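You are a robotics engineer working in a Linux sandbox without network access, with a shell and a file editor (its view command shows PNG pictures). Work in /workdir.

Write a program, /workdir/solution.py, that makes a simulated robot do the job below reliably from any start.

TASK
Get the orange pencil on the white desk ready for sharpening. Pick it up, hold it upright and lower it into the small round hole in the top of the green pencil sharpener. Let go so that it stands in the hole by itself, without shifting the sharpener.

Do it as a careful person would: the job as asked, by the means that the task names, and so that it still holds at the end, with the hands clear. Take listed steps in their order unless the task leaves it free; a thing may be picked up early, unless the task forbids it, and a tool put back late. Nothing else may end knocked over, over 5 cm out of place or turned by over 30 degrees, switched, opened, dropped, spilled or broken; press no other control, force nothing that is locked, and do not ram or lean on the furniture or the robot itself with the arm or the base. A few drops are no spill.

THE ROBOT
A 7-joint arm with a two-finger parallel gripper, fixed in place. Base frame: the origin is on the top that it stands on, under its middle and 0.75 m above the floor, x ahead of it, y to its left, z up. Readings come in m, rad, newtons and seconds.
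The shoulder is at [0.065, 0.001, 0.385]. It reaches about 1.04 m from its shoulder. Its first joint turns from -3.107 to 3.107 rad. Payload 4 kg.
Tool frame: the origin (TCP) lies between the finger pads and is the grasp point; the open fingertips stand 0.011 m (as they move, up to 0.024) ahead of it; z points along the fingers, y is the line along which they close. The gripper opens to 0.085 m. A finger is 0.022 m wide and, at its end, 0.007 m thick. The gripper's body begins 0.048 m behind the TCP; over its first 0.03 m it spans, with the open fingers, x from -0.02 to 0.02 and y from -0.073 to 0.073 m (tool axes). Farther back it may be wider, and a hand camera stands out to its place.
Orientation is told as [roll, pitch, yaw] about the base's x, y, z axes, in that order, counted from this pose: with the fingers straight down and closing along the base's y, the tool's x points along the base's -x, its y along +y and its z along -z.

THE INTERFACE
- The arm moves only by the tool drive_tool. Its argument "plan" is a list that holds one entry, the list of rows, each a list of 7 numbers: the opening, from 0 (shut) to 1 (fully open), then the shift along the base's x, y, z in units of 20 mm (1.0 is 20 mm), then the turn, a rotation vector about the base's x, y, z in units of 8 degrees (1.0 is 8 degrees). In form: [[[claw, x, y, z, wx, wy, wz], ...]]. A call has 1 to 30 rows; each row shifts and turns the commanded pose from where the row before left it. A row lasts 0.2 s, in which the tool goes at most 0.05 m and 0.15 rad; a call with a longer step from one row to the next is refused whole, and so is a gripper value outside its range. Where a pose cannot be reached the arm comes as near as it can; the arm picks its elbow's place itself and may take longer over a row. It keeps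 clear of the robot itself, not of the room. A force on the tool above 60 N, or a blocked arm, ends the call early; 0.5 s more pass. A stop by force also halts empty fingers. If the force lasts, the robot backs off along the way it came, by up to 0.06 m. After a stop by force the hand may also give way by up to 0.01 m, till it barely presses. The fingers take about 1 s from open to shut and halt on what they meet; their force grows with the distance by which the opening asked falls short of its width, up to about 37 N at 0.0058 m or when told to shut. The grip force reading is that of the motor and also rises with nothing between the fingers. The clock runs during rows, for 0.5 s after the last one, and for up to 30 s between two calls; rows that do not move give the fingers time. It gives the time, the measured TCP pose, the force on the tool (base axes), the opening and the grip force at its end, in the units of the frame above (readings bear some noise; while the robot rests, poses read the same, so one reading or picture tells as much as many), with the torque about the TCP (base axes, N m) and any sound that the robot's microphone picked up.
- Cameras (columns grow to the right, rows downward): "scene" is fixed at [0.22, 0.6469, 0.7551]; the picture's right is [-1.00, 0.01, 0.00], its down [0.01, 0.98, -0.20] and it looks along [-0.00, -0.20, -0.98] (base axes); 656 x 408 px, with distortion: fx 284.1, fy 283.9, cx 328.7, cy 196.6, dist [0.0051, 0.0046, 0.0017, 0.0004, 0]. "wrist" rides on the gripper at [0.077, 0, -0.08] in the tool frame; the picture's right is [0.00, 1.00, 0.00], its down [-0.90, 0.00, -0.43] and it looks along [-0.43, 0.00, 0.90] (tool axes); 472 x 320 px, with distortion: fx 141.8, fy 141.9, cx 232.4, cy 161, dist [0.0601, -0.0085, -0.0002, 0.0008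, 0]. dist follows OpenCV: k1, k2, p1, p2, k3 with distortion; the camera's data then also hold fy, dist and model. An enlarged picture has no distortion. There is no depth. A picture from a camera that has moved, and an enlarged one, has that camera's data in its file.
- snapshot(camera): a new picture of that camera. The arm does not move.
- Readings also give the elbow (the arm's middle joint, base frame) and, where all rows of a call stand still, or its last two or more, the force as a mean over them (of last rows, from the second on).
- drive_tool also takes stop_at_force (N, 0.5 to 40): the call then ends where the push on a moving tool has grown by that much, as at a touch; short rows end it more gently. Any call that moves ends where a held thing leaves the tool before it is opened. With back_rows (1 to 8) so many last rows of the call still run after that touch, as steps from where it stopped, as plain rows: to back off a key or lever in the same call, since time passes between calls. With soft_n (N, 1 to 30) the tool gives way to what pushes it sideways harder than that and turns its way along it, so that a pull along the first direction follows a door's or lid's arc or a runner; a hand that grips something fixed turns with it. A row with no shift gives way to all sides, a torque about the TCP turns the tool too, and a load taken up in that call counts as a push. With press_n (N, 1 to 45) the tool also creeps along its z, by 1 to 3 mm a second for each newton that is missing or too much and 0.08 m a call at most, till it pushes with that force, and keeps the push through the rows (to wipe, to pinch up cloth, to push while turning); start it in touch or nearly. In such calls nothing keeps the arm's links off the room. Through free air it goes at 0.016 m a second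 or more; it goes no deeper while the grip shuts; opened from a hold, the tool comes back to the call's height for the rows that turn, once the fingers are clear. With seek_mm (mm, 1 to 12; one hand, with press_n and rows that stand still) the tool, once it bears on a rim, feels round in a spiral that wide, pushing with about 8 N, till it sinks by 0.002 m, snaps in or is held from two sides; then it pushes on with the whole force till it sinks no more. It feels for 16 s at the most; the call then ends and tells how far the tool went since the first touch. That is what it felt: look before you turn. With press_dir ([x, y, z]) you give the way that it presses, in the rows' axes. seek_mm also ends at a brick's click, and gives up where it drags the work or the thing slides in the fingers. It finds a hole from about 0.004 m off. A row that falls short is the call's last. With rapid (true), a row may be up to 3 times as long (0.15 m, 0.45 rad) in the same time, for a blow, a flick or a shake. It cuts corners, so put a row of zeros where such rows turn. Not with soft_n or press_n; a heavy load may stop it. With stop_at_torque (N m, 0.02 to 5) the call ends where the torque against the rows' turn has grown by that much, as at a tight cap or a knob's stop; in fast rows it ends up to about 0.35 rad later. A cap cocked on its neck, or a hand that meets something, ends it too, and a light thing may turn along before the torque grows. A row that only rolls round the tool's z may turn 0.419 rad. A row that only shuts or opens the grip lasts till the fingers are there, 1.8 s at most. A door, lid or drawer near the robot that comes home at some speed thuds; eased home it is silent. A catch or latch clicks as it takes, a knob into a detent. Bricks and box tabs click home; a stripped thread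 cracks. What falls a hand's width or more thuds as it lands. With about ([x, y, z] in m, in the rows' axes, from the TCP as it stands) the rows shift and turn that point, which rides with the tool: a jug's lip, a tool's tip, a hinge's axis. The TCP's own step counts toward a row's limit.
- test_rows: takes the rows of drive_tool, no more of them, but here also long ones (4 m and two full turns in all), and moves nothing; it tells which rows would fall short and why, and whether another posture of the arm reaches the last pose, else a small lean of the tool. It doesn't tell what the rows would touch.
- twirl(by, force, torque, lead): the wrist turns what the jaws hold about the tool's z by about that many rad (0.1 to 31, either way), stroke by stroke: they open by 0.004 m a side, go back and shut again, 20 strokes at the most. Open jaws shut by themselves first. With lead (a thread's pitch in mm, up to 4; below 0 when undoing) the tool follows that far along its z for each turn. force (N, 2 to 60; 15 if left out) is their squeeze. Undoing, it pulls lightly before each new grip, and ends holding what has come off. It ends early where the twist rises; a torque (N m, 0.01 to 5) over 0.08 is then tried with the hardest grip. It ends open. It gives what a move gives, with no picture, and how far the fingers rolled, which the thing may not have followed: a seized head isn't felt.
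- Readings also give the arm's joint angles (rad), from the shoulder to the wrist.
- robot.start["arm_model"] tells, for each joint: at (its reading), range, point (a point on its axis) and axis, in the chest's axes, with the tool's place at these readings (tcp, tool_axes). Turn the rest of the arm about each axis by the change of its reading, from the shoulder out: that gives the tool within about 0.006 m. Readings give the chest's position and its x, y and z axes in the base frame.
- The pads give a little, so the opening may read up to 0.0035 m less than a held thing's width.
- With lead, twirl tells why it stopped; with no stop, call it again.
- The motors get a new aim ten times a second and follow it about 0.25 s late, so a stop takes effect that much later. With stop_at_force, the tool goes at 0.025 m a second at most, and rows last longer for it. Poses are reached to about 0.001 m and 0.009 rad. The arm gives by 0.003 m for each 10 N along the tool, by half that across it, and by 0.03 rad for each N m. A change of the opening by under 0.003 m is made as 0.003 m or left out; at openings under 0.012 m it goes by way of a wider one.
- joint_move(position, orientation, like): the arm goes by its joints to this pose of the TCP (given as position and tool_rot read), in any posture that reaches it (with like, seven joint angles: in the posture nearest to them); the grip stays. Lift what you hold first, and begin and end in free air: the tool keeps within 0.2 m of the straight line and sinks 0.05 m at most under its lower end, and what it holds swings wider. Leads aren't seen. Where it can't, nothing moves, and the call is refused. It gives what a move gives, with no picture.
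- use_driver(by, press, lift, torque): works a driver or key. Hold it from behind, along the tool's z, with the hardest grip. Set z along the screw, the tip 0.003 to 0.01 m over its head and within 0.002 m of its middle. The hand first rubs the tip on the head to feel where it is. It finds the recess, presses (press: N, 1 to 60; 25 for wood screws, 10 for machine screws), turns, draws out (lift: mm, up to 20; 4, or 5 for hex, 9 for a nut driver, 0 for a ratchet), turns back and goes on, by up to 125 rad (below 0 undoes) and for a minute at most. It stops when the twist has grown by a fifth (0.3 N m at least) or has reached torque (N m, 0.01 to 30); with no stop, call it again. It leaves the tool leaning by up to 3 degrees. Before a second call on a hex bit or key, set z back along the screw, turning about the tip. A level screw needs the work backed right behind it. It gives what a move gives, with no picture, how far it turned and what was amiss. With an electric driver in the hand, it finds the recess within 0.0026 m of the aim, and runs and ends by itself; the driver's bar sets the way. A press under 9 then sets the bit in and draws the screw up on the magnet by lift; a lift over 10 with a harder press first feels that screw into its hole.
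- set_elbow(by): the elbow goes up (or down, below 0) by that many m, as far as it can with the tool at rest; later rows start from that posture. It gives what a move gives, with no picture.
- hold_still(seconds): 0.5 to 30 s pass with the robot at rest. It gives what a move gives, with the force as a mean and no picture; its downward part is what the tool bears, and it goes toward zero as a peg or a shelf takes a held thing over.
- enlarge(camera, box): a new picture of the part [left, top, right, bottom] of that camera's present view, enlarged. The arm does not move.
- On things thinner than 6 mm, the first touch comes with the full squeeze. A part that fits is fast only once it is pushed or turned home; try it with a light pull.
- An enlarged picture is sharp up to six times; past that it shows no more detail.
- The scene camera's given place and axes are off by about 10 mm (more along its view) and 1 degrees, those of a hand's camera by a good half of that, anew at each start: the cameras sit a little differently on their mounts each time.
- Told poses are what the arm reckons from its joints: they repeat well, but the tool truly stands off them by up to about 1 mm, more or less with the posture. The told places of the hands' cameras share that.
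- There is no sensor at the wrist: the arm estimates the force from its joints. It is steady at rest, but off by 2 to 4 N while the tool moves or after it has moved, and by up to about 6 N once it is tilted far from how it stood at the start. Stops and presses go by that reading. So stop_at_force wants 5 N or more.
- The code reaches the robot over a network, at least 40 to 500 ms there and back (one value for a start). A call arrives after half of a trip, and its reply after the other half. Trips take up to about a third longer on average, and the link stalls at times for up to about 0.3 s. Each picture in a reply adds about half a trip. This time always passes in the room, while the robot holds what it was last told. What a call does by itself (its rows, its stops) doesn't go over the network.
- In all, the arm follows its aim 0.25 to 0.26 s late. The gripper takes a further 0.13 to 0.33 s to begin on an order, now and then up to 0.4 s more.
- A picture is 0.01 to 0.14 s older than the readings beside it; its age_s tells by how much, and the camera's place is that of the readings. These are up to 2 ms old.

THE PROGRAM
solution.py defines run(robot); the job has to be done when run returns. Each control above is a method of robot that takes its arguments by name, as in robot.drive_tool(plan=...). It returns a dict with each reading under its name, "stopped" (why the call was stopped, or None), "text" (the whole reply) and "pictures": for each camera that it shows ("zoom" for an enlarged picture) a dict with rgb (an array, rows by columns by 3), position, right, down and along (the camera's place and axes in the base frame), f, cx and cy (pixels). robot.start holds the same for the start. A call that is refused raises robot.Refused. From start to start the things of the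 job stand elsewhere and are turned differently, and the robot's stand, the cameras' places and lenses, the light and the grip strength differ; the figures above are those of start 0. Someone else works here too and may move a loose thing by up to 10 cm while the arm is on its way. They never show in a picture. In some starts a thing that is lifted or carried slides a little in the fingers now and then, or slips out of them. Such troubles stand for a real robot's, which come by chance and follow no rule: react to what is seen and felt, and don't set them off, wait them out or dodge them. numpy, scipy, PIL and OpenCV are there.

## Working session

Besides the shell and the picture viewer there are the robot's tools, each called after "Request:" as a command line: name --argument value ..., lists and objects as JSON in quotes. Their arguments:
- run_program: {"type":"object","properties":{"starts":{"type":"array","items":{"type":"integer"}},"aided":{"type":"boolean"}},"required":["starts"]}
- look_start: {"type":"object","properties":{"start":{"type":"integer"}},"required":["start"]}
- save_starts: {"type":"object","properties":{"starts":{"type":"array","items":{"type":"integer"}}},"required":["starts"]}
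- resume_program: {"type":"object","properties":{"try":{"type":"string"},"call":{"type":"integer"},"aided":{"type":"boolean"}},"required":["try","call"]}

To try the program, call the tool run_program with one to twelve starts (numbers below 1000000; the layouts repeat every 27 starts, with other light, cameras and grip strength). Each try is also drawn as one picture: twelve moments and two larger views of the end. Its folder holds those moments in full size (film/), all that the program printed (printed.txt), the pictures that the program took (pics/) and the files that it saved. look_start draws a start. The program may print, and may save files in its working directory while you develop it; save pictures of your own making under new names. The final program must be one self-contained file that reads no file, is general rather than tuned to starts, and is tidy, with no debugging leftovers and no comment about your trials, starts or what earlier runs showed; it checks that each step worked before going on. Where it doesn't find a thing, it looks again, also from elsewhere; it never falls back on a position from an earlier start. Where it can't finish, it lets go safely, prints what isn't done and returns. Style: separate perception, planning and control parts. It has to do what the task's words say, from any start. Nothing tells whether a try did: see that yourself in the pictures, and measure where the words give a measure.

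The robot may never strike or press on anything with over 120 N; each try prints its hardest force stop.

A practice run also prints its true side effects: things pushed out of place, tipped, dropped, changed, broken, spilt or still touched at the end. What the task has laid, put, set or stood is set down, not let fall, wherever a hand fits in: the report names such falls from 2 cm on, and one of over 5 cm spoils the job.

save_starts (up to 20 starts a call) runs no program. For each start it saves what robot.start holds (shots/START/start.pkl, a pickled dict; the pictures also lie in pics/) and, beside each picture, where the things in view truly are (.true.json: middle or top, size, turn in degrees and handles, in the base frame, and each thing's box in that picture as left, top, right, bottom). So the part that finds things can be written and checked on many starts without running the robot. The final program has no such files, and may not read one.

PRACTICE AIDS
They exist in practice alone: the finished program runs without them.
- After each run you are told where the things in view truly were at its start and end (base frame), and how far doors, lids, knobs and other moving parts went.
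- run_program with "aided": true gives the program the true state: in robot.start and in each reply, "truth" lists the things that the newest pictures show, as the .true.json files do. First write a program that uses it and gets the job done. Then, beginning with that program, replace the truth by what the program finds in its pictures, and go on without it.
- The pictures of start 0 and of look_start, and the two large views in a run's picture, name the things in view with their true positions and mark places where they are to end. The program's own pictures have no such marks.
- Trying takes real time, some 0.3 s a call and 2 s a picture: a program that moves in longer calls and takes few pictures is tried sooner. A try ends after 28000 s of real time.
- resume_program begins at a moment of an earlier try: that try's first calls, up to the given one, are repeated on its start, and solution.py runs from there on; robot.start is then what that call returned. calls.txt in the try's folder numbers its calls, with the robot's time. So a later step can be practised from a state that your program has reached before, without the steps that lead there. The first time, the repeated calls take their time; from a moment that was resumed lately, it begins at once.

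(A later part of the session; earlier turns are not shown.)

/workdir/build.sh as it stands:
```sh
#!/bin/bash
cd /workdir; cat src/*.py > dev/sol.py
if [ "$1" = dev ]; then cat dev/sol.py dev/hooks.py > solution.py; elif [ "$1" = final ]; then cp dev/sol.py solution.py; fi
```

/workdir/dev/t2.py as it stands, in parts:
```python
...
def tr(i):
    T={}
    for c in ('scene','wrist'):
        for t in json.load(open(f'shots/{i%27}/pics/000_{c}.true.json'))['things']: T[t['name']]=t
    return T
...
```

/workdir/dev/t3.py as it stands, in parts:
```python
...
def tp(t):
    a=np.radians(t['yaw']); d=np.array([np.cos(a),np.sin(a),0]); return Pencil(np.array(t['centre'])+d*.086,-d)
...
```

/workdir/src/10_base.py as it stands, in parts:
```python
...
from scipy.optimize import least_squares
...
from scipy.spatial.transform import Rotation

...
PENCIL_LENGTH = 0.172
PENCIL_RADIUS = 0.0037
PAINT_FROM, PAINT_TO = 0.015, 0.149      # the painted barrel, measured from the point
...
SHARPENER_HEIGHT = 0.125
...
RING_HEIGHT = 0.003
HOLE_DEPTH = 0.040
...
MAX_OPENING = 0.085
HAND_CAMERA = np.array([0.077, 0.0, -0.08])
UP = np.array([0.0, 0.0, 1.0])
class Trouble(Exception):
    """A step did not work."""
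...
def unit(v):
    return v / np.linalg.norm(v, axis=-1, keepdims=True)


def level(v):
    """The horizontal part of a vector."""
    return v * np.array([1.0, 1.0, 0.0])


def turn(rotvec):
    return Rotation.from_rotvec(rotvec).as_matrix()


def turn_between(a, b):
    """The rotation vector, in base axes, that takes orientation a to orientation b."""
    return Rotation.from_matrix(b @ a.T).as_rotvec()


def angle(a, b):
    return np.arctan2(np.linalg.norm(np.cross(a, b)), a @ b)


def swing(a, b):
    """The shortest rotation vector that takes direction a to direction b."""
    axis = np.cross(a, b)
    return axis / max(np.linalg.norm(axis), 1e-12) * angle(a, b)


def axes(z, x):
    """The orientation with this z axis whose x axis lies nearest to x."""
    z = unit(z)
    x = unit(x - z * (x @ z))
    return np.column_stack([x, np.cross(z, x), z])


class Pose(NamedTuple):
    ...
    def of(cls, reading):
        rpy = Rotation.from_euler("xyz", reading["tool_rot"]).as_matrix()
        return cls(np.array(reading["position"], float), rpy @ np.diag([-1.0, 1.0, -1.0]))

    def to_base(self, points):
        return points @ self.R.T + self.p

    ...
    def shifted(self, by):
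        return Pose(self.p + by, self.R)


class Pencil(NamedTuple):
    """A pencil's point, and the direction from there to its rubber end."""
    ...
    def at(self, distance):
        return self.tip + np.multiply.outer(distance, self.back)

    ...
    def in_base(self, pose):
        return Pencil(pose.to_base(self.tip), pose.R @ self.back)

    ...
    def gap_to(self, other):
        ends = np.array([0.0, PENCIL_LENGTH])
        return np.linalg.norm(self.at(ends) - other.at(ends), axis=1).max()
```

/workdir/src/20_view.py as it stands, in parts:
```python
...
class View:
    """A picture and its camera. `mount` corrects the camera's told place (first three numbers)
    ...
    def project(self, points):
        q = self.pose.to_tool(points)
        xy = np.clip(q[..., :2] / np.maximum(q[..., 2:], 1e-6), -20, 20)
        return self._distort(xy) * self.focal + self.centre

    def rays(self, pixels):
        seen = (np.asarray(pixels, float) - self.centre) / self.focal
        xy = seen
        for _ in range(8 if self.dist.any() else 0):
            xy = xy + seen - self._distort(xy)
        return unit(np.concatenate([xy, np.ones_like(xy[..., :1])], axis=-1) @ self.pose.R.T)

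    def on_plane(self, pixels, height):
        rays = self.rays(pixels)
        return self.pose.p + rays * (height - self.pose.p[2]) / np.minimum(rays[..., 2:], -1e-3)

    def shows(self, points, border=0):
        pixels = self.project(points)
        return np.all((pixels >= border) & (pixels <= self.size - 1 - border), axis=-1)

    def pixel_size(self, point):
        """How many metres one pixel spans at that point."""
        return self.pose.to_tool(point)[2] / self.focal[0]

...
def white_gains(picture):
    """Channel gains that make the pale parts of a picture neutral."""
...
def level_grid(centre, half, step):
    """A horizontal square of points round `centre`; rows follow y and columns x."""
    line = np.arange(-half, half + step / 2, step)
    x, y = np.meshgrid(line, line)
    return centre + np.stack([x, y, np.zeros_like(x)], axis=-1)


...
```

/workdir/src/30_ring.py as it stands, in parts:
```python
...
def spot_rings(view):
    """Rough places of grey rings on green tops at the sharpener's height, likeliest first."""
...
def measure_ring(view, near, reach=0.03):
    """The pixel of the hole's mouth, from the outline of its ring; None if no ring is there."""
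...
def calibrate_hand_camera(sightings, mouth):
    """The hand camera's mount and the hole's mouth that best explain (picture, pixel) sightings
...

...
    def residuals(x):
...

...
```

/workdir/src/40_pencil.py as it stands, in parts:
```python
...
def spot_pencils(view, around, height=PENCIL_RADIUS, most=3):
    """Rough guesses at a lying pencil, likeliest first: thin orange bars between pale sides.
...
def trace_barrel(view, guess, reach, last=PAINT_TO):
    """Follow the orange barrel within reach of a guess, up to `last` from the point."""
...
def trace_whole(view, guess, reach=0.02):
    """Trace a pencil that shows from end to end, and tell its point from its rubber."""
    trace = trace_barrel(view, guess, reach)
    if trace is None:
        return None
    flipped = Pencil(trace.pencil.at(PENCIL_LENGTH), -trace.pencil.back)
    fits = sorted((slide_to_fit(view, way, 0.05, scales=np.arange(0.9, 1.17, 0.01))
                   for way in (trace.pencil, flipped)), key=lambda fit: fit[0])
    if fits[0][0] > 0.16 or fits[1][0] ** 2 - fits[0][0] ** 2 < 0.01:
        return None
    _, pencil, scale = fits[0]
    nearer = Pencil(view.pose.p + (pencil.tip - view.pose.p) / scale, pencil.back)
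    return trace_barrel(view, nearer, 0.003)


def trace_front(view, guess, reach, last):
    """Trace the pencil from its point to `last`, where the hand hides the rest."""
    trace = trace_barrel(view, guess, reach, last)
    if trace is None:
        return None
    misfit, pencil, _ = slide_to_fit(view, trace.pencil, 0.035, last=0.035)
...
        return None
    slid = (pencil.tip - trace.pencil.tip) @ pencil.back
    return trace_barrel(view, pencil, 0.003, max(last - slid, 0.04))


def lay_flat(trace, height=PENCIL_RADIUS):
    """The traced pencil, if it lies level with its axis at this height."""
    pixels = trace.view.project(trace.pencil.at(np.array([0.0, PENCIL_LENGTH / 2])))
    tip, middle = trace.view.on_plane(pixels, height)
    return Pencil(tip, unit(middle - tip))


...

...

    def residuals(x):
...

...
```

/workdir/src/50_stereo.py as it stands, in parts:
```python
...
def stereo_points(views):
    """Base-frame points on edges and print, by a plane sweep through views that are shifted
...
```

View /workdir/dev/o.png

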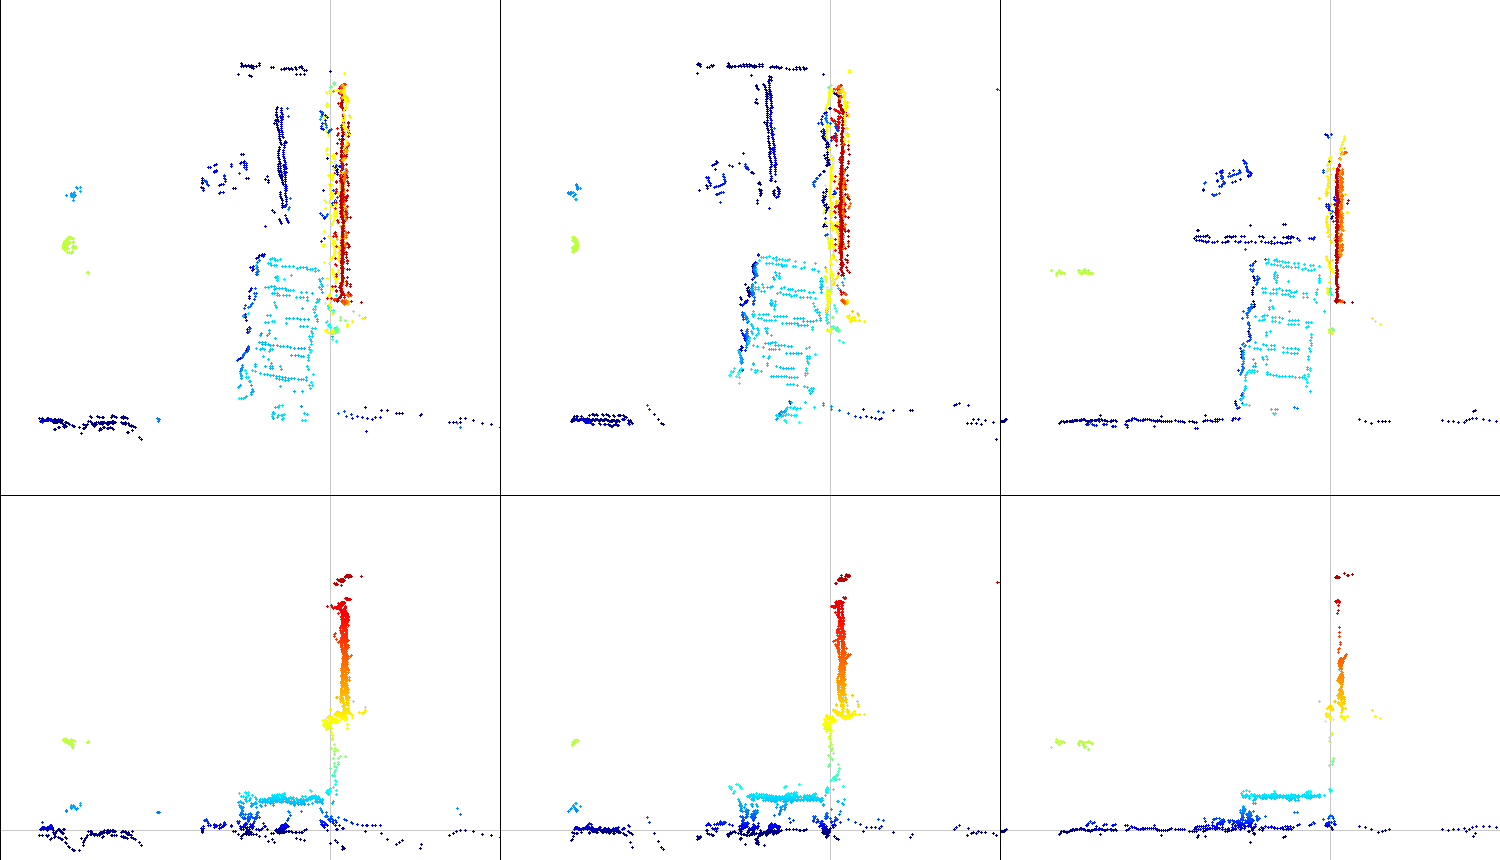

